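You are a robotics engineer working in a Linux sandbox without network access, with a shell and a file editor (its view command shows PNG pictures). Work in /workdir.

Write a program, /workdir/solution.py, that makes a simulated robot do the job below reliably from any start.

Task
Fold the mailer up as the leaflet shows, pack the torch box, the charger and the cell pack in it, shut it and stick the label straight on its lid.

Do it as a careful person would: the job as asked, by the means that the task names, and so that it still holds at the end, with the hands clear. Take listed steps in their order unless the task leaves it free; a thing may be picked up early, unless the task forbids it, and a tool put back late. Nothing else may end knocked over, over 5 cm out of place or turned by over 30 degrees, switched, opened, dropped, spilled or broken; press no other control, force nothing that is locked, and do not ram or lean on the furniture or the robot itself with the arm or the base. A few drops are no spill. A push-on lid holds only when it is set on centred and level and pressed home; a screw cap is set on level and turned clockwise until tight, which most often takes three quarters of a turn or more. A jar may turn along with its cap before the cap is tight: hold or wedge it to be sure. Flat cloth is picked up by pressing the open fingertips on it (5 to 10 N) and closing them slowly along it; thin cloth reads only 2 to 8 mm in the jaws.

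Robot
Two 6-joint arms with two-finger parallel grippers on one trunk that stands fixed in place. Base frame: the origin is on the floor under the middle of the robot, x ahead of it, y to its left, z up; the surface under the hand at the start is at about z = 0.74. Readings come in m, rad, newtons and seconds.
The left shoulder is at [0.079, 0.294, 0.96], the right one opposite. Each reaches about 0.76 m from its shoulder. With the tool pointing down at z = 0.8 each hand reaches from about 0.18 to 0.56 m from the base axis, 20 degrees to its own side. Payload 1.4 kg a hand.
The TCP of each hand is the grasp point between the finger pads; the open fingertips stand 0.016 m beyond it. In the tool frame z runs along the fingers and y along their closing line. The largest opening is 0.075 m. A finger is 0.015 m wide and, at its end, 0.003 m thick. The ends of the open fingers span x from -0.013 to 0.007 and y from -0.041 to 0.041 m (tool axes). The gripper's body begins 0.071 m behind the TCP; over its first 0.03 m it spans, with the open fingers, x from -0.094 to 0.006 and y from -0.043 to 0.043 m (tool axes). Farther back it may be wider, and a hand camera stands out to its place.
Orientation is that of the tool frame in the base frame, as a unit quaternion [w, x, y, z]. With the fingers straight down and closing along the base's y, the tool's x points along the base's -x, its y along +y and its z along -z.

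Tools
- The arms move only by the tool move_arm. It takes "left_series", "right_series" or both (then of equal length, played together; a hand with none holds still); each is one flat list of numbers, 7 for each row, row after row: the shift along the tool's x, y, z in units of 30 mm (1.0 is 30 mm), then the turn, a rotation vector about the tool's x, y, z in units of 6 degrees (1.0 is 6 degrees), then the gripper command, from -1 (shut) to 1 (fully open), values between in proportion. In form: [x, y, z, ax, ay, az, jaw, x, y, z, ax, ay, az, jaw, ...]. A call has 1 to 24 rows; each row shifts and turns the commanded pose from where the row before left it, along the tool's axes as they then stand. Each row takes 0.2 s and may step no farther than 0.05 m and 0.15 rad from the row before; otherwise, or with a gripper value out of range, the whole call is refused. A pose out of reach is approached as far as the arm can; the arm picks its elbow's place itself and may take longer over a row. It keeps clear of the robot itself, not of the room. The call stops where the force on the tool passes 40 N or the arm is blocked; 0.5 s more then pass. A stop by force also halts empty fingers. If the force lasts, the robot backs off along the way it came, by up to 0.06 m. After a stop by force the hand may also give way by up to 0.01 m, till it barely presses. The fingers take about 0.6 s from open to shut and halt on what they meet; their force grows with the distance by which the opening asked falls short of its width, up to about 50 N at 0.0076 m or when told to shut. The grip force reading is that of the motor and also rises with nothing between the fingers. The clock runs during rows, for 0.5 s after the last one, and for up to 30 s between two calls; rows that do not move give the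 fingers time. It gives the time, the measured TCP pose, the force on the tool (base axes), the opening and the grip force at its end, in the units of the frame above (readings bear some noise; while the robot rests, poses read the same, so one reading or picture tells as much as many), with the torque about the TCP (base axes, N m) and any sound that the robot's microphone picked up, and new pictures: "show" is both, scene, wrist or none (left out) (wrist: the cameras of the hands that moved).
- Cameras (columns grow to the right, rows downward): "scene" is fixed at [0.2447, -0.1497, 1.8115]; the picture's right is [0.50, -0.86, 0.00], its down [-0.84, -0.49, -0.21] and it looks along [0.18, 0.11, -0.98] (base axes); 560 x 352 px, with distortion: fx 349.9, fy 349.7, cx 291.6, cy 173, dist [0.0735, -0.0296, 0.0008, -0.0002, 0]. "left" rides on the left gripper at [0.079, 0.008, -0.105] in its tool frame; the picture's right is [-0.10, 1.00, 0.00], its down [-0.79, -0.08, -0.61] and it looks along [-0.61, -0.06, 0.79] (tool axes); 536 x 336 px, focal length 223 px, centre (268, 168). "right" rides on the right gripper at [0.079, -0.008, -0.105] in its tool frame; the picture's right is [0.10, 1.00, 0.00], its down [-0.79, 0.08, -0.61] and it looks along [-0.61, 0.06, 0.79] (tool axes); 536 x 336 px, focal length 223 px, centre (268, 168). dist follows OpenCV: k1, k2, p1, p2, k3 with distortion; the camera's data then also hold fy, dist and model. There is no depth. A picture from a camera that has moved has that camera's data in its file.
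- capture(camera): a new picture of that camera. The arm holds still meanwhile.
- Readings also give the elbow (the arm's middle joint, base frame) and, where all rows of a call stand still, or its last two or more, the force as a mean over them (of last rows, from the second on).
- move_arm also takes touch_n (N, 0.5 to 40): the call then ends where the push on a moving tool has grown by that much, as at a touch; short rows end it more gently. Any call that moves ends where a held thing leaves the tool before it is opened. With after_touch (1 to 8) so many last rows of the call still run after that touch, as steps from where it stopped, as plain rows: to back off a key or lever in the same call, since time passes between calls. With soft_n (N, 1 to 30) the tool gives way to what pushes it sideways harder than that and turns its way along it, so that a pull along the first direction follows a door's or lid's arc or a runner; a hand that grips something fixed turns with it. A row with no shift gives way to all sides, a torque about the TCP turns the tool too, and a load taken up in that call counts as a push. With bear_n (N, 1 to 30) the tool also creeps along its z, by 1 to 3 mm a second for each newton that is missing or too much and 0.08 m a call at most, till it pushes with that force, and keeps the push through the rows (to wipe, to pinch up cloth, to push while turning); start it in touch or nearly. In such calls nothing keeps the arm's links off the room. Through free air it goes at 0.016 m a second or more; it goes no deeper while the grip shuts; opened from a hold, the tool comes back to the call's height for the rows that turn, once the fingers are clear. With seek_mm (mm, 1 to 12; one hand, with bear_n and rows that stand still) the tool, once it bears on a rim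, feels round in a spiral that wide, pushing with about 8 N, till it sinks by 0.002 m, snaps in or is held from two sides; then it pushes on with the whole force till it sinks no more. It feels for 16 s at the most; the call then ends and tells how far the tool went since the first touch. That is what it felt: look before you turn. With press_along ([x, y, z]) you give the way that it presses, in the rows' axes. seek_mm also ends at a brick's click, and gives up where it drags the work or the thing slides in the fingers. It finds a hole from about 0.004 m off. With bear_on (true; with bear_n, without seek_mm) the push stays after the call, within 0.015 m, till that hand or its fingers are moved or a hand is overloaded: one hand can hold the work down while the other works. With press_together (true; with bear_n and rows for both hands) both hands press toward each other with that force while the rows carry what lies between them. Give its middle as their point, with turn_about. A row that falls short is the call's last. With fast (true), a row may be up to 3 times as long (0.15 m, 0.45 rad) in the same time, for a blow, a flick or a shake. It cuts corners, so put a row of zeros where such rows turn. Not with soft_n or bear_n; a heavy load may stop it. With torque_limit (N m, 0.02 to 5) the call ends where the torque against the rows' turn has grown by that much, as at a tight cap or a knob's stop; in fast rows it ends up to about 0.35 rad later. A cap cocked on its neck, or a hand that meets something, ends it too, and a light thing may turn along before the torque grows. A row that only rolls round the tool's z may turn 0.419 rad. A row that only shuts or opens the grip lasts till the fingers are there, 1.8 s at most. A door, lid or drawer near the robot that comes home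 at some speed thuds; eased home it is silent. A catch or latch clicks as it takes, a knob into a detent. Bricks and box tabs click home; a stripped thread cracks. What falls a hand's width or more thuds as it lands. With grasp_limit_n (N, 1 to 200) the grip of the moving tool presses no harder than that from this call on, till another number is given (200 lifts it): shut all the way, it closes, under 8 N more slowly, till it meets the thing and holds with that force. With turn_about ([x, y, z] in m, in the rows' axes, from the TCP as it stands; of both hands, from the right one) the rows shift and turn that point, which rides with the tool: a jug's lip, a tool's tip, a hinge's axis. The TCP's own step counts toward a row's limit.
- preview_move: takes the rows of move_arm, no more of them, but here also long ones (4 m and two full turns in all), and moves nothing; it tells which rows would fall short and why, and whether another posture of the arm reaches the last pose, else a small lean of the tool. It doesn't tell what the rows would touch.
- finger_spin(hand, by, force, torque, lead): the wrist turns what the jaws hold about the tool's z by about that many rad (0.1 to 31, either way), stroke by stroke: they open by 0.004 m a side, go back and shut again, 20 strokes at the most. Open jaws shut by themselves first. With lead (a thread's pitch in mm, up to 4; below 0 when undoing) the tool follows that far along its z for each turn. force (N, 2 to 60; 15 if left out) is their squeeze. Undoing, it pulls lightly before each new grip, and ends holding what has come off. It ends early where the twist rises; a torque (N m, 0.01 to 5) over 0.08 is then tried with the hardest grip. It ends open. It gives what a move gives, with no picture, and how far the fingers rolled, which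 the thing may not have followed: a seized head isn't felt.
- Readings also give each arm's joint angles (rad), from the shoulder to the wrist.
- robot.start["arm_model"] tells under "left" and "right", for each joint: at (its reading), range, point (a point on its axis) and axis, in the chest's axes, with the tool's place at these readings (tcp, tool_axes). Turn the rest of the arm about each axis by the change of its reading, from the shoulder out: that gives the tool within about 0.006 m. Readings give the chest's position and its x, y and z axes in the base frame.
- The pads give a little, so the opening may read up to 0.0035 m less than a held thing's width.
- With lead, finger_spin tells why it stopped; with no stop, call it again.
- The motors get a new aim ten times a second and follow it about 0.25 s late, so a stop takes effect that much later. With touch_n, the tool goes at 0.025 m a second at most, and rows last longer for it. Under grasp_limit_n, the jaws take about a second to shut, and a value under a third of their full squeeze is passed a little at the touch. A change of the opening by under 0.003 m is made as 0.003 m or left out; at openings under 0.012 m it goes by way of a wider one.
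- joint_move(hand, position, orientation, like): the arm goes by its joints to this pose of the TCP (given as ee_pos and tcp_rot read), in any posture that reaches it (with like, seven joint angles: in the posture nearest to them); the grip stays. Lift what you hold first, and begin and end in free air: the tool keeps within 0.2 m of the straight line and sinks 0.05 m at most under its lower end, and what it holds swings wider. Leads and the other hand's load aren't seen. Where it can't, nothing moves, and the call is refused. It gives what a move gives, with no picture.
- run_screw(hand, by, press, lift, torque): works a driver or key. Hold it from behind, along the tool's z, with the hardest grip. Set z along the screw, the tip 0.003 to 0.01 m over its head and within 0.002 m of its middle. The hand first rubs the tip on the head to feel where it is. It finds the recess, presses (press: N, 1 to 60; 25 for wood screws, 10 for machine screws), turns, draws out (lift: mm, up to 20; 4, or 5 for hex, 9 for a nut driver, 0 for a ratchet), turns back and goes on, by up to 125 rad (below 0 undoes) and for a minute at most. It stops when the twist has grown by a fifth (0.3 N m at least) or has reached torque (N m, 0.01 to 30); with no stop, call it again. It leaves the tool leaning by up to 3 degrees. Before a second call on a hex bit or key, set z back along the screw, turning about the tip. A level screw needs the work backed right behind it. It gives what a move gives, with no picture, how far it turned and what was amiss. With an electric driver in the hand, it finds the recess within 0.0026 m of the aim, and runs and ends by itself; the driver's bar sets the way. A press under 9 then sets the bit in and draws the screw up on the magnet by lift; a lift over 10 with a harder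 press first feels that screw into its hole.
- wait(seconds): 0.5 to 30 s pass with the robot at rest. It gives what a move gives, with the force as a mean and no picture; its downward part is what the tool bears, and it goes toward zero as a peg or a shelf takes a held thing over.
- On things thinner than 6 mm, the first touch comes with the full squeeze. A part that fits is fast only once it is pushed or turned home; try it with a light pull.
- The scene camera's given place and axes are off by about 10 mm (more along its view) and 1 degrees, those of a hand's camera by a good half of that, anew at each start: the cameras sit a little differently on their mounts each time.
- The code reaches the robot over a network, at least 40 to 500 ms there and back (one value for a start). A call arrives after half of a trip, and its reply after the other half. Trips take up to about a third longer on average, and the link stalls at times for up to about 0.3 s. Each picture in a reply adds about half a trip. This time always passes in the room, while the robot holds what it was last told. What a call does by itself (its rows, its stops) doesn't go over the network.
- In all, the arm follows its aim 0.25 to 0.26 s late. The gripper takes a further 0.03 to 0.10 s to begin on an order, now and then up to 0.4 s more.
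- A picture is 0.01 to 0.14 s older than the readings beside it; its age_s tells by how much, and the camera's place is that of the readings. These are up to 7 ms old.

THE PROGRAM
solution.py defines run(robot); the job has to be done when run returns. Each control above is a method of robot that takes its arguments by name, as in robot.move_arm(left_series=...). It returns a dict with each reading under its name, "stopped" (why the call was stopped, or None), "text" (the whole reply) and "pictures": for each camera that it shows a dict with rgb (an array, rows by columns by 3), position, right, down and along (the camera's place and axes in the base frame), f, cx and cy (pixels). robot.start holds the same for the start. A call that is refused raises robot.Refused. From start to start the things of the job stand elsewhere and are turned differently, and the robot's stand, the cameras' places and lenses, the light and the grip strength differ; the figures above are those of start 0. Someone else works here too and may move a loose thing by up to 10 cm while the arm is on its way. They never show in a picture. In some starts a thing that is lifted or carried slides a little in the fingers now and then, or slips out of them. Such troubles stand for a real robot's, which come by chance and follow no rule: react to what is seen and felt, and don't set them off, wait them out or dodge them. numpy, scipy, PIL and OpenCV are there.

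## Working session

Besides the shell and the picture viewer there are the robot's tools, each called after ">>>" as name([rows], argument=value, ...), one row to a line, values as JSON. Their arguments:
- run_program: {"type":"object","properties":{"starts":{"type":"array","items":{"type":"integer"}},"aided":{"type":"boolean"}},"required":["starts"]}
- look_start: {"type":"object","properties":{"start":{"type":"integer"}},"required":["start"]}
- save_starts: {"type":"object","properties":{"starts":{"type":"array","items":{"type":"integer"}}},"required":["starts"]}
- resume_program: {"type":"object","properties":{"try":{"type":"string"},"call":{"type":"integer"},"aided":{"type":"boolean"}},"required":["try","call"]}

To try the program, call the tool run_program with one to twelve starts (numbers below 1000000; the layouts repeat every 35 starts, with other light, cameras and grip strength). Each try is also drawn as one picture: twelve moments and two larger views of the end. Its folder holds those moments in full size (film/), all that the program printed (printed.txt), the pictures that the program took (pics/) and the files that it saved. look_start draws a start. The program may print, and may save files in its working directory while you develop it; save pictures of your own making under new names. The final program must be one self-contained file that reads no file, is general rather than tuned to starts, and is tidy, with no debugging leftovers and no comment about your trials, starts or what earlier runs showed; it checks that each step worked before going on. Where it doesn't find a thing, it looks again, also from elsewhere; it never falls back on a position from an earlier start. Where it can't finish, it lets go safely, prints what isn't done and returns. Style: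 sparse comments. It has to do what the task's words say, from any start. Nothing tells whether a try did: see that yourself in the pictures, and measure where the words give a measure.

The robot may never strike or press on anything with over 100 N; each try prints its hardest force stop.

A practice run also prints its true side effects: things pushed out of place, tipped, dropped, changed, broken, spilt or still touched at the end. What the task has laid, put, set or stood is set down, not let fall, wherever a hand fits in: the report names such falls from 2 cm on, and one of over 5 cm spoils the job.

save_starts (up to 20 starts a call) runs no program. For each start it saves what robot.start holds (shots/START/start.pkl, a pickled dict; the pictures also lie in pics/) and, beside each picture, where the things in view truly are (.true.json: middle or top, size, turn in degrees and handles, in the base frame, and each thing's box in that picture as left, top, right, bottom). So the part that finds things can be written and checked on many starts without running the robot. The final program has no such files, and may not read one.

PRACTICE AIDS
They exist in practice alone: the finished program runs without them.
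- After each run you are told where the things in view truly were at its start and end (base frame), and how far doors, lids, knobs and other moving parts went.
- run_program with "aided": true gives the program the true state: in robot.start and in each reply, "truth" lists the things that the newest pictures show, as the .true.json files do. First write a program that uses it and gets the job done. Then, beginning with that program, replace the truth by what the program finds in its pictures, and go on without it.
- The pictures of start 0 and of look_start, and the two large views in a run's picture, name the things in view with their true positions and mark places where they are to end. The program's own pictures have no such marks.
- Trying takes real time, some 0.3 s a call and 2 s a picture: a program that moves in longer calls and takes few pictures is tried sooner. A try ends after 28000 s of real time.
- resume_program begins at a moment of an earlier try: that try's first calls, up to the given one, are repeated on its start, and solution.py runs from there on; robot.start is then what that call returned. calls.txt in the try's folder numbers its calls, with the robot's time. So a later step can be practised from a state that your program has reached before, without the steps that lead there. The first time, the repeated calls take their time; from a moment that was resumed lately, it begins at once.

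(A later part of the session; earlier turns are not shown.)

```bash
cd /workdir; cat job.py
```

```text
# The hand's lean along a back ear's way round its hinge, with the back wall at 55 and at 90 degrees.
EAR_ANGLES = (-18, 25, 70, 105, 140, 180)
EAR_TURNS = vec([(62, 14, -59), (30, 42, -59), (33, 51, -35), (28, 48, -9), (26, 45, 11), (26, 42, 30)],
                [(84, 14, -59), (48, 39, -50), (62, 52, -39), (43, 55, 2), (21, 42, 23), (11, 16, 44)])


class Job(Sites):
    def until(self, what, done, step, tries=3):
        for _ in range(tries):
            if done():
                return
            step()
        if not done():
            raise Stuck('could not ' + what)

    def land(self, hand, u, v, turn, finger=0):
        self.go(hand, self.at(hand, u, v, 16, turn, finger), step=0.02)
        self.go(hand, self.at(hand, u, v, -8, turn, finger), step=0.005, rest=1)
        return self.tip(hand, finger)[2]

    def pin(self, hand, u, v, turn, force=20):
        self.land(hand, u, v, turn)
        self.go(hand, self.pushing(hand, self.pose(hand), -EZ * force), step=0.012, tries=0)
        self.say('pin', hand)  #d

    def unpin(self, hand, rise=0.04):
        self.go(hand, [raised(self.pose(hand), 0.003), raised(self.pose(hand), rise)], step=0.02)

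    def on_panel(self, name, u, v, z=1.5, **angles):
        """Where a point of the flat blank now is (mm)."""
        return apply(fold({**self.angle, **angles})[name], vec(u, v, z) / 1000) * 1000

    def lift_ear(self):
        """Drags the left back ear up by its edge."""
        turn, finger, v = (90, 15, -12), 35, 85
        at = lambda u, z: self.at(L, u, v, z, turn, finger)
        z = self.land(L, -165, v, turn, finger)
        self.go(L, [at(-165, z - 3), at(-121, z - 3)], step=0.008)
        self.go(L, [at(-117, z + 20), at(-105, z + 45)])
        self.go(L, at(-175, z + 45), step=0.02)
        self.look(['scene', L], 3, eLB=(15, 10), B=(0, 2))
        self.say('ear', L, z)  #d

    def raise_back(self):
        """Turns the back wall up a little by its ear, and presses the ear flat again."""
        pin = (-25, 25, (90, 22, -15))
        self.travel(R, self.at(R, *pin[:2], 50, pin[2]), 0)
        self.travel(L, self.at(L, -165, 85, 50, (90, 15, -12), 35), 0.07)
        if not self.unmoved():
            return
        self.pin(R, *pin)
        self.until('lift an ear', lambda: self.angle['eLB'] > 12, self.lift_ear, 4)
        turn, finger, v = (90, -8, -42), 20, 92
        self.go(L, (self.at(L, -190, v, 40, turn, finger), 0.04))
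        z = self.land(L, -172, v, turn, finger)
        self.go(L, [self.at(L, u, v, z + 1, turn, finger) for u in (-165, -116)], step=0.008)
        G = self.at(L, -104, v, z + 12, turn)
        self.go(L, (G, 0), step=0.004, rest=3, grasp_limit_n=30)
        self.say('grip', L, z)  #d
        swing = lambda a: self.M @ fold({'B': a})['B'] @ inv(self.M) @ G
        self.go(L, [swing(a) for a in (15, 30, 45, 60, 45, 25)], step=0.008, turn=0.08)
        self.go(L, [(swing(25), 0.02), swing(25), swing(25) @ frame(-EZ * 0.07)], step=0.015)
        self.say('swung')  #d
        press = lambda v, z: self.at(L, -138, v, z, (90, 5, -20))
        self.go(L, [(press(74, 65), 0), press(74, 35)])
        self.go(L, press(77, 4), step=0.008, rest=1)
        self.say('flat', L)  #d
        self.go(L, [press(76, 40), press(85, 80)])
        self.unpin(R)
        self.look(B=(16, 8), eLB=(5, 8))
        self.say('raised')  #d

    def behind_lid(self, a, force=0, out=0):
        """A finger behind the lid, on its way round the back wall's hinge."""
        s, c, r = np.sin(rad(a)), np.cos(rad(a)), np.interp(a, [50, 100], [135, 112])
        turn = (90, np.interp(a, [0, 60], [20, 0]), np.interp(a, [25, 60], [-55, -70]))
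        return self.at(L, np.interp(a, [0, 60], [-80, -58]) - out, 61.5 + r * c, r * s + 3, turn, 0, (0, -force * s, force * c))

    def leave_lid(self, *angles):
        self.go(L, [self.behind_lid(a) for a in angles] + [self.behind_lid(angles[-1], out=125)], step=0.025)

    def fold_back(self):
        """Gets a finger under the lid and lays the back wall well over."""
        pin, first = (-50, -42, (0, -7, 36)), max(1, self.angle['B'] - 30)
        self.travel(R, self.at(R, *pin[:2], 50, pin[2]), 0)
        self.travel(L, raised(self.behind_lid(first, out=110), 0.04), 0)
        if not self.unmoved():
            return
        self.pin(R, *pin)
        self.go(L, [self.behind_lid(first + 6, out=95), self.behind_lid(first, out=80), self.behind_lid(first)], step=0.01)
        self.say('in', L)  #d
        self.go(L, [self.behind_lid(a, a / 40 * (a > 50)) for a in (10, 20, 30, 45, 60, 75, 90, 105, 120, 135) if a > first], step=0.02, rest=1)
        self.say(135, L)  #d
        self.leave_lid(120, 100, 80, 60, 45)
        self.unpin(R)
        self.look(shift=10, B=(65, 10), lid=(5, 6), tuck=(0, 4), eLB=(5, 6), eRB=(0, 3), wL=(5, 6))
        self.say('back')  #d

    def tip_over(self):
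        """Lays the mailer on its back."""
        B = self.angle['B']

        def lid(a, before=5, u=-20):
            s, c = np.sin(rad(a)), np.cos(rad(a))
            return self.at(L, u, 61.5 + 140 * c - before * s, 140 * s + before * c, (90, 42, 0))
        self.stand_off(R)
        self.travel(L, lid(B, 70, -40), 0)
        self.go(L, lid(B, 20))
        self.go(L, [lid(a) for a in (B - 15, B - 30, 20)], step=0.012)
        self.go(L, [self.at(L, -30, 160, 190, (90, 42, 0)), self.at(L, -220, 100, 230, (70, 30, 0))], step=0.04)
        self.look(shift=10, floor=(B - 6, 8), B=(B - 6, 8), lid=(0, 4))
        self.say('over')  #d

    def fold_front(self):
        """Takes the front wall of the mailer that lies on its back, and brings it down upright."""
        def hold(tilt, bend, r=34):
            return self.at(L, *self.on_panel('F', -60, -61.5 - r, floor=tilt, F=bend), (0, 14, 90 - tilt - bend))
        self.until('tip the mailer over', lambda: self.angle['floor'] > 30, self.tip_over)
        t, F, B = (self.angle[k] for k in ('floor', 'F', 'B'))
        self.travel(L, hold(t, F, 100), 0.075)
        self.go(L, hold(t, F), step=0.025)
        self.go(L, (hold(t, F), 0), rest=4, grasp_limit_n=30)
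        self.say('grip', L)  #d
        if not self.holds(L, 0.003, 0.002):
            self.go(L, [(hold(t, F), 0.075)] * 3 + [hold(t, F, 100)])
            self.look(shift=15, floor=(t, 15), B=(B, 8))
            return
        way, start = [], self.M
        for s in (0.2, 0.4, 0.6, 0.8, 1):
            self.M = blend(start, self.sites['right ears'], s)
            way.append(hold(t * (1 - s), F + s * (90 - F)))
        self.go(L, way + [hold(0, 100), hold(0, 90)], step=0.02)
        self.say('down', L)  #d
        self.settle(L, hold(0, 90))
        self.holder, self.grip = L, inv(self.M) @ hold(0, 90)
        self.follow()
        self.look(shift=8, F=(90, 3), B=(B, 8), floor=(0, 2))
        self.take_hold(L)

    def take_hold(self, hand):
        self.holder, self.grip = hand, inv(self.M) @ self.pose(hand)

    def follow(self):
        """The held mailer is where the hand has got to."""
        T = self.M @ self.grip
        D = self.pose(self.holder) @ inv(T)
        self.M = frame((apply(D, T[:3, 3]) - T[:3, 3]) * [1, 1, 0]) @ about(T[:3, 3], EZ * rotvec(D[:3, :3])[2]) @ self.M

    def carry(self, stage):
        """Slides the held mailer to a stage's site."""
        goal, hand = self.sites[stage], self.holder
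        if spread(self.M, goal) > 0.012:
            if spread(self.M, goal) > 0.04:
                self.stand_off(OTHER[hand])
            self.go(hand, [raised(blend(self.M, goal, s) @ self.grip, 0.002) for s in (0.25, 0.5, 0.75, 1)], step=0.02)
            self.settle(hand, goal @ self.grip)
            self.follow()

    def hold_side(self, hand, z=25):
        at = lambda z: self.at(hand, -95, -8, z, (90, 32, 0))
        self.travel(hand, at(95), 0.04)
        self.go(hand, at(z), step=0.02)
        self.go(hand, (at(z), 0), rest=6, grasp_limit_n=30)
        self.say('hold', hand)  #d
        self.take_hold(hand)

    def let_go(self, hand, jaw=0.04):
        T = self.pose(hand)
        self.go(hand, [(T, jaw), T, T, raised(T, 0.075)], step=0.025)
        if self.holder == hand:
            self.holder = None

    def round_ear(self, hand, wall, psi, rho=None):
        """A finger on an ear that stands at the angle psi."""
        v, rho = (81.5, rho or 42) if wall == 'B' else (-91.5, rho or 38)
        turn = (0, 32, np.interp(psi, [0, 90], [10, 0]))
        if wall == 'B':
            turns = EAR_TURNS[0] + (EAR_TURNS[1] - EAR_TURNS[0]) * np.clip((self.angle['B'] - 55) / 35, 0, 1)
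            turn = [np.interp(psi, EAR_ANGLES, column) for column in turns.T]
        return self.at(hand, *self.on_panel(wall, -95 - rho * np.cos(rad(psi)), v, 1.5 + rho * np.sin(rad(psi))), turn)

    def fold_ear(self, hand, wall):
        name = f'e{hand[0].upper()}{wall}'
        way, first = lambda *a: self.round_ear(hand, wall, *a), self.angle[name] - (22 if wall == 'B' else 30)
        if wall == 'B':
            self.travel(hand, raised(way(first + 8, 100), 0.02), 0)
            self.go(hand, [way(first + 6, 85), way(first)], step=0.02)
        else:
            self.travel(hand, raised(way(first), 0.06), 0)
        self.go(hand, [way(a) for a in np.linspace(first, 184 if wall == 'B' else 190, 11)], step=0.012)
        self.say(wall, hand)  #d
        self.go(hand, [way(160), way(130), way(130) @ frame(-EZ * 0.08) if wall == 'B' else raised(way(130), 0.06)], step=0.02)
        self.follow()
        self.look(['scene', hand], 3, B=(self.angle['B'] - 4, 8), **{name: (88, 12)})
        self.say('off')  #d

    def fold_ears(self, hand):
        for wall in 'BF':
            self.until('fold in an ear', lambda: self.angle[f'e{hand[0].upper()}{wall}'] > 72, lambda: self.fold_ear(hand, wall))

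    def astride_ears(self, z=9, force=0):
        return self.at(R, -95, 35, z, (90, 53, 0), 0, (0, 0, -force), PALM)

    def hold_ears(self):
        """The right hand clamps both right ears, its palm on the front one."""
        self.travel(R, self.astride_ears(85), 0.05)
        self.go(R, self.astride_ears(11), step=0.015)
        self.settle(R, self.astride_ears(11), 1)
        self.go(R, (raised(self.cmd[R], -0.004), 0), rest=6, grasp_limit_n=40)
        self.say('ears held', R)  #d
        self.follow()
        self.take_hold(R)

    def right_back(self):
        """Pushes the back wall upright while the clamp is eased."""
        first, T = self.angle['B'] - 30, self.cmd[R]
        self.travel(L, raised(self.behind_lid(first, out=115), 0.02), 0)
        self.go(L, [self.behind_lid(first, out=90), self.behind_lid(first), self.behind_lid(first + 12)], step=0.02)
        self.go(R, self.pushing(R, self.pose(R), -EZ * 16, PALM), step=0.015, rest=1)
        self.say('palm', R)  #d
        self.go(R, (self.cmd[R], 0.014), rest=1)
        self.go(L, [self.behind_lid(a, a / 30) for a in np.linspace(first + 20, 100, 5)], step=0.02, rest=1)
        self.say('upright', L)  #d
        self.go(R, (self.cmd[R], 0), rest=4, grasp_limit_n=40)
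        self.leave_lid(85, 70, 60)
        self.go(R, T, step=0.015, rest=1)
        self.follow()
        self.look(shift=5, B=(88, 8), F=(88, 5), lid=(5, 5), wL=(5, 8))
        self.take_hold(R)
        self.say('clamped', R)  #d

    def roll_side(self, hand):
        n = hand[0].upper()
        low, v = (90, 25, -22), -8
        self.travel(hand, self.at(hand, -250, v, 60, low), 0)
        self.look(['scene', hand], 3)
        z = self.land(hand, -248, v, low)
        self.go(hand, [self.at(hand, -248, v, z - 3, low), self.at(hand, -213, v, z - 3, low)], step=0.008)
        self.go(hand, [self.at(hand, u, v, z + h, low) for u, h in ((-207, 15), (-185, 35), (-160, 52), (-135, 58))], step=0.025)
        self.say('lift', hand)  #d

        def up(a, r=70, force=3):
            s, c = np.sin(rad(a)), np.cos(rad(a))
            return self.at(hand, -101 - r * c, v, r * s + 2, (90, 25, np.interp(a, [10, 90], [-40, -62])), 0, (force * s, 0, force * c))
        self.go(hand, [self.at(hand, -210, v, 80, low), self.at(hand, -265, v, 50, low)])
        self.follow()
        self.look(['scene', hand], 3, **{n + 'o': (10, 8), n + 't': (12, 10), n + 'i': (15, 12)})
        self.say('out', hand)  #d
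        self.go(hand, up(6, 160, 0), step=0.02)
        self.go(hand, [up(2, 150, 0), up(3, 73, 0)], step=0.012)
        self.say('in', hand)  #d
        self.go(hand, [up(a) for a in (15, 30, 45)], step=0.015)
        self.follow()
        self.go(hand, [up(65, 74), up(90, 74)], step=0.015)
        self.say('up', hand)  #d

        def roll(lean, jaw, z, force=4, u=-100):
            return self.at(hand, u, v, z, (90, 25 + 7 * (1 - lean / 65), -lean), jaw / 2, (force, 0, -3 * (lean < 60))), jaw / 1000
        self.go(hand, [up(45, 105, 0), roll(62, 70, 36, 0, -190)], rest=1)
        self.follow()
        self.look(['scene', hand], 3, **{n + 'o': (50, 12), n + 't': (self.angle[n + 't'], 8), n + 'i': (self.angle[n + 'i'], 8)})
        self.say('back', hand)  #d
        for way in ([(62, 70, 36, 0, -135), (62, 70, 38)], [(45, 62, 40)], [(25, 55, 40)], [(10, 48, 35), (0, 36, 28, 2)]):
            self.go(hand, [roll(*a) for a in way], step=0.012)
            self.say(way[-1][0], hand)  #d
        self.follow()
        T = self.at(hand, -95, v, 22, (90, 32, 0))
        for _ in range(3):
            self.go(hand, (T, 0), step=0.005, rest=6, grasp_limit_n=15)
            self.say('pinch', hand)  #d
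            if self.width(hand) < 0.0105 and not self.last['stopped']:
                break

    def lock(self, hand):
        """Pinches the rolled wall and presses its tabs home with the palm."""
        n = hand[0].upper()
        at = lambda z, force=0: self.at(hand, -95, 30, z, (90, 50, 0), 0, (0, 0, -force), PALM)
        clicks = self.clicks
        self.go(hand, (at(22), 0), step=0.006, rest=4, grasp_limit_n=10)
        self.say('lean', hand)  #d
        for _ in range(3):
            if self.width(hand) < 0.0105:
                break
            self.go(hand, (at(22), 0), rest=6, grasp_limit_n=25)
            self.say('pinch', hand)  #d
        for force in (8, 18, 26, 30, 33, 36):
            self.go(hand, (at(14, force), 0), step=0.01, rest=5, grasp_limit_n=10)
            self.say('palm', force, hand)  #d
            if self.clicks > clicks + 1 or self.last['stopped']:
                break
        self.go(hand, [at(20), (at(20), 0.04), at(20), raised(at(20), 0.07)], step=0.02)
        self.follow()
        self.look(B=(88, 5), F=(89, 3), **{n + 'o': (90, 8), n + 't': (82, 8), n + 'i': (98, 12), f'e{n}F': (90, 2), f'e{n}B': (90, 2)})
        self.say('locked', self.clicks - clicks)  #d
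        if self.angle[n + 't'] + self.angle[n + 'i'] < 165:
            raise Stuck('could not lock a side wall')

    def back_step(self):
        if self.angle['B'] > 10:
            self.fold_back()
        elif spread(self.M, self.sites['flat']) < 0.018:
            self.raise_back()
        else:
            self.slide(self.sites['flat'])

    def erect(self):
        self.until('fold up the back wall', lambda: self.angle['B'] > 50, self.back_step, 14)
        self.mark('back')  #d
        self.until('fold up the front wall', lambda: self.holder == L, self.fold_front)
        self.mark('front')  #d
        self.fold_ears(R)
        self.hold_ears()
        self.let_go(L, 0.05)
        self.carry('left ears')
        self.right_back()
        if min(self.angle['B'], self.angle['F']) < 80:
            raise Stuck('could not set the walls upright')
        self.mark('upright')  #d
        self.fold_ears(L)
        self.mark('ears')  #d
        self.carry('left side')
        self.roll_side(L)
        self.lock(L)
        self.mark('left')  #d
        self.hold_side(L)
        self.let_go(R, 0.03)
        self.carry('right side')
        self.roll_side(R)
        self.lock(R)
        self.mark('right')  #d
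```

```bash
cd /workdir; cat lib.py card.py world.py
```

```text
import numpy as np
import cv2
from scipy.spatial.transform import Rotation as Rot
from scipy.optimize import least_squares, minimize

HANDS = ('left', 'right')
SIDE = {'left': 1, 'right': -1}
OTHER = {'left': 'right', 'right': 'left'}
TABLE = 0.74
TIP, PALM = np.array([0.003, 0, 0.016]), np.array([0.003, 0, -0.071])
DOWN = np.diag([-1., 1., -1.])
EX, EY, EZ = np.eye(3)
rad, deg = np.radians, np.degrees
norm = np.linalg.norm
cv2.setNumThreads(1)


def vec(*a):
    return np.array(a, float)


def unit(v):
    return np.asarray(v, float) / norm(v)


def rot(v):
    return cv2.Rodrigues(np.asarray(v, float))[0]


def rotvec(R):
    return Rot.from_matrix(R).as_rotvec()


def frame(p, R=np.eye(3)):
    T = np.eye(4)
    T[:3, :3], T[:3, 3] = R, p
    return T


def inv(T):
    return frame(-T[:3, :3].T @ T[:3, 3], T[:3, :3].T)


def apply(T, pts):
    return np.asarray(pts, float) @ T[:3, :3].T + T[:3, 3]


def blend(A, B, s):
    return frame(A[:3, 3] + s * (B[:3, 3] - A[:3, 3]), A[:3, :3] @ rot(s * rotvec(A[:3, :3].T @ B[:3, :3])))


def about(point, turn):
    R = rot(turn)
    return frame(point - R @ point, R)


def twist(x):
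    return frame(x[:3], rot(x[3:6]))


def flat(x, y, yaw, z=TABLE):
    return frame([x, y, z], rot(EZ * yaw))


def heading(T):
    return np.arctan2(T[1, 0], T[0, 0])


def spread(A, B):
    """How far a hand's corners lie apart in two poses."""
    corners = vec([0, 0, 0.016], [-0.09, 0, -0.08], [0.09, 0, -0.12])
    return norm(apply(A, corners) - apply(B, corners), axis=1).max()


def wrap(a):
    return (a + np.pi) % (2 * np.pi) - np.pi


def ori(back, lean_back=0, lean_side=0):
    """Fingers down with their slanted side toward `back`, then swung toward it and to its left (degrees)."""
    return rot(EZ * rad(back)) @ rot(EX * rad(lean_side)) @ rot(-EY * rad(lean_back)) @ DOWN


# Arm geometry; joints are (azimuth, shoulder, elbow, wrist pitch, wrist yaw, roll).
UPPER, FORE, FORE_TILT, WRIST = 0.264, np.hypot(0.245, 0.06), np.arctan2(0.06, 0.245), 0.074
HAND = vec(0.044, 0, 0.1663)
TOOL0 = vec([0, 0, 1], [0, 1, 0], [-1, 0, 0])
Q_LO = vec(-2.5, -1.535, 0.30, -1.535, -1.535, -2.059)
Q_HI = vec(2.5, 2.059, 3.054, 1.535, 1.535, 2.059)


def shoulder(hand):
    return vec(0.06, 0.3 * SIDE[hand], 0.96)


def links(hand, q):
    """Elbow, wrist pitch point, wrist centre and tool frame."""
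    A = rot(EZ * q[0])
    a = q[1] + q[2] - np.pi / 2
    elbow = shoulder(hand) + A @ vec(0.02 + UPPER * np.sin(q[1]), 0, UPPER * np.cos(q[1]))
    pitch = elbow + A @ vec(np.cos(a - FORE_TILT), 0, -np.sin(a - FORE_TILT)) * FORE
    R = A @ rot(EY * (a + q[3]))
    centre = pitch + R[:, 0] * WRIST
    R = R @ rot(EZ * q[4]) @ rot(EX * q[5]) @ TOOL0
    return elbow, pitch, centre, frame(centre + R @ HAND, R)


def fk(hand, q):
    return links(hand, q)[3]


def ik(hand, T):
    """Joint angles and their least margin to a limit (below 0: out of reach)."""
    R = T[:3, :3]
    w = T[:3, 3] - R @ HAND - shoulder(hand)
    az = np.arctan2(w[1], w[0])
    M = rot(-EZ * az) @ R @ TOOL0.T
    yaw = np.arcsin(np.clip(M[1, 0], -1, 1))
    pitch = np.arctan2(-M[2, 0], M[0, 0])
    roll = np.arctan2(-M[1, 2], M[1, 1])
    x = np.hypot(w[0], w[1]) - 0.02 - WRIST * np.cos(pitch)
    z = w[2] + WRIST * np.sin(pitch)
    d = np.hypot(x, z)
    c = (d * d - UPPER ** 2 - FORE ** 2) / (2 * UPPER * FORE)
    bend = np.arccos(np.clip(c, -1, 1))
    q1 = np.arctan2(x, z) - np.arctan2(FORE * np.sin(bend), UPPER + FORE * np.cos(bend))
    q2 = bend + FORE_TILT
    q = vec(az, q1, q2, wrap(pitch - (q1 + q2 - np.pi / 2)), yaw, roll)
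    margin = min((q - Q_LO).min(), (Q_HI - q).min())
    return q, min(margin, 6 * (UPPER + FORE - d))


def mounting(hand, flaws):
    return frame(flaws[6:9]) @ about(shoulder(hand), flaws[9:12])


def bent(hand, T, change):
    """The pose T with the joints changed."""
    q = ik(hand, T)[0]
    return fk(hand, q + change) @ inv(fk(hand, q)) @ T


STIFF = vec(80, 80, 80, 10, 10, 10)


def forcing(hand, T, force, point):
    """The command under which the soft arm rests at T while `point` (tool frame) pushes with `force`."""
    q = ik(hand, T)[0]
    J = np.array([apply(fk(hand, q + d), point) - apply(fk(hand, q), point) for d in np.eye(6) * 1e-4]) / 1e-4
    return bent(hand, T, J @ force / STIFF)


# Balls (x, y, z, radius) that fill the hand and a shut finger, in the tool frame, and the wrist, about its centre.
HAND_BALLS = vec([-10, 32, -82, 15], [-10, 0, -84, 15], [-10, -32, -82, 15], [-86, 33, -80, 13], [-86, 0, -82, 13],
                 [-86, -33, -80, 13], [-48, 0, -98, 33], [-44, 0, -135, 35], [90, 0, -127, 15], [56, 0, -104, 14]) / 1000
FINGER_BALLS = vec([4, 2, 13, 3], [-9, 2, 13, 3], [1, 4, 0, 5], [-22, 4, 0, 4], [0, 6, -16, 7], [-19, 6, -16, 6],
                   [-37, 5, -16, 5], [-3, 9, -35, 9], [-28, 8, -35, 8], [-52, 7, -35, 7], [-6, 12, -58, 12],
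                   [-38, 11, -58, 11], [-70, 10, -58, 10]) / 1000
WRIST_BALLS = vec([0, 0, 13, 33], [0, 0, 45, 33], [4, 0, 76, 32], [-22, 0, 72, 32], [-71, 0, 7, 49]) / 1000


def placed(T, balls):
    return np.c_[apply(T, balls[:, :3]), balls[:, 3]]


def body(hand, T, jaw=0):
    """The balls that fill an arm."""
    q = ik(hand, T)[0]
    elbow, pitch, centre, _ = links(hand, q)
    W = frame(centre, rot(EZ * q[0]) @ rot(EY * (q[1] + q[2] + q[3] - np.pi / 2)))
    finger = FINGER_BALLS + [0, jaw / 2, 0, 0]
    fore = [[*(pitch + s * (elbow - pitch)), 0.035] for s in (0.25, 0.5, 0.75, 1)]
    return np.vstack([placed(T, np.vstack([finger, finger * [1, -1, 1, 1], HAND_BALLS])), placed(W, WRIST_BALLS), fore])


def gap(a, b):
    return (norm(a[..., None, :3] - b[:, :3], axis=-1) - a[..., 3:] - b[:, 3]).min(axis=(-2, -1))


def trunk_gap(T):
    """Room left between a hand and the robot's platform."""
    body, camera = apply(T, [[-0.044, 0, -0.075], [0.079, 0, -0.105]])
    return min(max(body[0] - 0.225, body[2] - 0.97, abs(body[1]) - 0.49), max(camera[0] - 0.2, camera[2] - 0.86),
               *(norm(camera - shoulder(h)) - 0.115 for h in HANDS))


class Stuck(Exception):
    pass


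class Rig:
    """Leads the hands by their true poses; `flaws` are the joints' offsets and the shift of each arm's foot."""

    def __init__(self, robot):
        self.robot, self.clicks = robot, 0
        self.note(robot.start)
        self.flaws = {h: np.zeros(12) for h in HANDS}
        self.cmd = {h: self.pose(h) for h in HANDS}
        self.jaw = {h: self.width(h) for h in HANDS}

    def note(self, reply):
        self.last, self.pictures = reply, dict(reply.get('pictures') or {})
        self.clicks += sum(line.count('click') for line in reply['text'].splitlines() if 'heard' in line)
        return reply

    def wait(self, seconds):
        return self.note(self.robot.wait(seconds=seconds))

    def reading(self, hand):
        w, x, y, z = self.last[hand + '_tcp_rot']
        return frame(self.last[hand + '_ee_pos'], Rot.from_quat([x, y, z, w]).as_matrix())

    def truly(self, hand, T):
        return mounting(hand, self.flaws[hand]) @ bent(hand, T, self.flaws[hand][:6])

    def as_read(self, hand, T):
        return bent(hand, inv(mounting(hand, self.flaws[hand])) @ T, -self.flaws[hand][:6])

    def pose(self, hand):
        return self.truly(hand, self.reading(hand))

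    def reach(self, hand, T):
        T = self.as_read(hand, T)
        return min(trunk_gap(T), ik(hand, T)[1] / 5)

    def width(self, hand):
        return self.last[hand + '_width']

    def force(self, hand):
        return np.array(self.last[hand + '_ft_force'])

    def play(self, paths, tries=2, **options):
        """paths: hand -> equally long lists of (pose, opening)."""
        n = len(next(iter(paths.values())))
        size = int(np.ceil(n / np.ceil(n / 24)))
        for i in range(0, n, size):
            call = dict(options)
            for hand, path in paths.items():
                rows, T = [], self.as_read(hand, self.cmd[hand])
                for U, jaw in path[i:i + size]:
                    D = inv(T) @ self.as_read(hand, U)
                    shift, turn = D[:3, 3], rotvec(D[:3, :3])
                    step = np.r_[shift, turn] / max(1, norm(shift) / 0.049, norm(turn) / 0.149)
                    rows += [*(step[:3] / 0.03), *(deg(step[3:]) / 6), np.clip(jaw / 0.0375 - 1, -1, 1)]
                    T = T @ twist(step)
                call[hand + '_series'] = [float(v) for v in rows]
                self.cmd[hand], self.jaw[hand] = U, jaw
            self.note(self.robot.move_arm(**call))
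            if self.last['stopped']:
                self.cmd = {h: self.pose(h) for h in HANDS}
                break
            if 'short by' in self.last['text']:
                off = sum(np.array([spread(T, self.pose(h)) for T, _ in path[i:i + size]]) for h, path in paths.items())
                done = i + len(off) - int(np.argmin(off[::-1]))
                for hand, path in paths.items():
                    self.cmd[hand], self.jaw[hand] = path[done - 1]
                if done < n and tries:
                    return self.play({h: path[done:] for h, path in paths.items()}, tries - 1, **options)
                break
        return self.last

    def move(self, step=0.03, turn=0.12, rest=0, left=None, right=None, **options):
        """Straight legs through waypoints, each a pose or (pose, opening); two hands keep in step."""
        ways = {h: w if isinstance(w, list) else [w] for h, w in (('left', left), ('right', right)) if w is not None}
        now = {h: (self.cmd[h], self.jaw[h]) for h in ways}
        paths = {h: [] for h in ways}
        for k in range(max(map(len, ways.values()))):
            goal, n = {}, 1
            for h, w in ways.items():
                g = w[min(k, len(w) - 1)]
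                goal[h] = g if isinstance(g, tuple) else (g, now[h][1])
                D = inv(now[h][0]) @ goal[h][0]
                n = max(n, int(np.ceil(max(norm(D[:3, 3]) / step, norm(rotvec(D[:3, :3])) / turn))))
            for h in ways:
                paths[h] += [(blend(now[h][0], goal[h][0], (i + 1) / n), goal[h][1]) for i in range(n)]
            now = goal
        for h in ways:
            paths[h] += [now[h]] * rest
        return self.play(paths, **options)

    def go(self, hand, way, **options):
        return self.move(**{hand: way}, **options)


# The mailer: panel -> (parent, hinge point, way out from the hinge, outline), flat, in mm; u is right, v toward the lid.
def box(u0, u1, v0, v1):
    return [(u0, v0), (u1, v0), (u1, v1), (u0, v1)]


def blank():
    panels = {'floor': (None, (0, 61.5), (0, -1), box(-98.3, 98.3, -61.5, 61.5)),
              'F': ('floor', (0, -61.5), (0, -1), box(-95, 95, -123.5, -61.5)),
              'B': ('floor', (0, 61.5), (0, 1), box(-95, 95, 61.5, 124.2)),
              'lid': ('B', (0, 124.2), (0, 1), box(-87, 87, 124.2, 244)),
              'tuck': ('lid', (0, 244), (0, 1), [(82, 244), (82, 283), (76, 295), (64, 302),
                                                 (-64, 302), (-76, 295), (-82, 283), (-82, 244)])}
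    ear = vec([95, 65], [148, 65], [151, 68], [151, 107], [127, 120.5], [95, 123])
    wing = vec([87, 127], [100, 131], [112, 140], [125, 156], [140, 179], [140, 221], [87, 239])
    for s, n in ((-1, 'L'), (1, 'R')):
        for name, parent, outline in ((n + 'o', 'floor', box(98.3, 161.4, -62.5, 62.5)),
                                      (n + 't', n + 'o', box(161.4, 168.1, -60, 60)),
                                      (n + 'i', n + 't', [(168.1, -59), (228.5, -56.5), (228.5, 56.5), (168.1, 59)]),
                                      (f'e{n}B', 'B', ear), (f'e{n}F', 'F', ear * [1, -1]), ('w' + n, 'lid', wing)):
            outline = np.array(outline, float)
            panels[name] = (parent, (s * outline[0, 0], 0), (s, 0), outline * [s, 1])
    return {k: (p, vec(*h, 1.5) / 1000, np.cross(vec(*d, 0), EZ), np.c_[o, np.full(len(o), 1.5)] / 1000)
            for k, (p, h, d, o) in panels.items()}


PANELS = blank()
NAMES = list(PANELS)


def fold(angles):
    """Each panel's motion from the flat blank, for hinge angles in degrees."""
    out = {None: np.eye(4)}
    for name, (parent, point, axis, _) in PANELS.items():
        out[name] = out[parent] @ about(point, axis * rad(angles.get(name, 0)))
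    del out[None]
    return out


def frames(M, angles):
    return M @ np.array(list(fold(angles).values()))


CORNERS = np.array([o[np.linspace(0, len(o) - 0.01, 8).astype(int)] for *_, o in PANELS.values()])
OUTLINES = CORNERS[..., :2]


def card_gap(balls, M, angles):
    """The room between each ball and each panel."""
    back = np.linalg.inv(frames(M, angles))
    p = np.einsum('kij,...j->...ki', back[:, :3, :3], balls[..., :3]) + back[:, :3, 3]
    edge = np.roll(OUTLINES, -1, 1) - OUTLINES
    d = p[..., None, :2] - OUTLINES
    along = np.clip((d * edge).sum(-1) / ((edge * edge).sum(-1) + 1e-12), 0, 1)
    side = edge[..., 0] * d[..., 1] - edge[..., 1] * d[..., 0]
    outside = (side > 0).any(-1) & (side < 0).any(-1)
    beside = norm(d - along[..., None] * edge, axis=-1).min(-1) * outside
    return np.hypot(beside, p[..., 2] - 0.0015) - 0.0015 - balls[..., 3:]


def block_gap(balls, P, size):
    """The room between each ball and a block that stands at P."""
    p = np.abs(apply(inv(P), balls[..., :3]) - EZ * size[2] / 2) - np.array(size) / 2
    return norm(np.maximum(p, 0), axis=-1) + np.minimum(p[..., :2].max(-1), 0) * (p[..., 2] < 0) - balls[..., 3]


SIZE = {'torch box': (0.04, 0.072, 0.026), 'charger': (0.032, 0.08, 0.022), 'cell pack': (0.036, 0.052, 0.024),
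        'feeder': (0.12, 0.142, 0.078), 'leaflet': (0.4, 2, 0.3)}
ITEMS = ('torch box', 'charger', 'cell pack')


def aside(hand, z=0.95):
    return frame([0.31, 0.36 * SIDE[hand], z], DOWN)


class Room(Rig):
    """Knows where things are, and leads the arms round them."""

    def __init__(self, robot):
        super().__init__(robot)
        self.M, self.angle, self.things, self.level, self.wall = None, {}, {}, TABLE + 0.085, -0.5
        self.load = {h: np.zeros((0, 4)) for h in HANDS}

    def arm(self, hand, T, jaw):
        return np.vstack([placed(T, self.load[hand]), body(hand, T, jaw)])

    def room(self, hand, poses, jaw):
        """For each pose, the least room between the arm and anything else."""
        balls = np.array([self.arm(hand, T, jaw) for T in poses])
        mate = OTHER[hand]
        gaps = [gap(balls, self.arm(mate, self.pose(mate), self.jaw[mate])), *((balls[..., 1:3] - balls[..., 3:]).min(1) - [self.wall, self.level]).T]
        if self.M is not None:
            gaps.append(card_gap(balls[:, :-3], self.M, self.angle).min(axis=(1, 2)))
        gaps += [block_gap(balls, P, SIZE[name]).min(-1) for name, P in self.things.items()]
        return np.min(gaps, axis=0)

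    def route(self, hand, goal, jaw, margin):
        """By how much the best way to the goal misses the margin, and its poses."""
        start = self.cmd[hand]
        ends = self.room(hand, [start, goal], jaw)
        slack = min(0.004, self.reach(hand, goal), self.reach(hand, start))

        def lay(stops):
            q = [ik(hand, T)[0] for T in stops]
            path = []
            for a, b, T in zip(q, q[1:], stops[1:]):
                n = int(np.abs(b - a).max() / 0.09) + 1
                path += [fk(hand, a + (b - a) * i / n) for i in range(1, n)] + [T]
            return path

        def shortfall(path):
            away = np.array([[spread(T, E) for T in path] for E in (start, goal)])
            need = np.minimum(margin, (ends[:, None] + 0.2 * away).min(0) - 0.003)
            return max(0, (need - self.room(hand, path, jaw)).max(), 3 * (slack - min(self.reach(hand, T) for T in path)))

        def steps_off(E, room):
            lifts = [vec(-x, y * SIDE[hand], z) for x in (0, 0.05) for y in (0, 0.08, 0.16) for z in (0, 0.05, 0.11)][1:]
            offers = [frame(d) @ E for d in lifts] + [E @ frame(-EZ * 0.07)]
            return [[]] + [[T] for T in offers if self.reach(hand, T) > 0.005 and self.room(hand, [T], jaw)[0] > min(margin, room + 0.008)]

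        direct = lay([start, goal])
        best = (shortfall(direct), direct)
        if best[0] > 0:
            leave, come = steps_off(start, ends[0]), steps_off(goal, ends[1])
            between = [[], [aside(hand, 0.88)], [aside(hand, 0.96)]]
            ways = [[start, *a, *m, *b, goal] for a in leave for b in come for m in between]
            q = {id(T): ik(hand, T)[0] for way in leave + come + between + [[start, goal]] for T in way}
            ways.sort(key=lambda way: sum(norm((q[id(a)] - q[id(b)]) * [2, 2, 2, 1, 1, 0.5]) for a, b in zip(way, way[1:])))
            for way in ways[1:10] + ways[10::max(1, len(ways) // 50)]:
                path = lay(way)
                best = min(best, (shortfall(path), path), key=lambda b: b[0])
                if best[0] == 0:
                    break
        return best

    def travel(self, hand, goal, jaw=None, exact=True):
        """Through free air to the goal; there the command is matched to the pose again."""
        jaw = self.jaw[hand] if jaw is None else jaw
        for margin in (0.025, 0.045, 0.07):
            miss, path = self.route(hand, goal, max(jaw, self.jaw[hand]), margin)
            if miss > 0.002: self.say('ROUTE', hand, miss)  #d
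            reply = self.go(hand, [(T, jaw) for T in path], step=0.04, turn=0.14, rest=1, tries=1)
            if 'held' in reply['stopped'] if reply['stopped'] else spread(self.pose(hand), goal) < 0.04:
                break
        else:
            raise Stuck(f'the {hand} arm cannot get through')
        if exact and spread(self.pose(hand), goal) > 0.002:
            self.cmd[hand] = self.pose(hand)
            self.go(hand, goal, step=0.01, rest=1)
```

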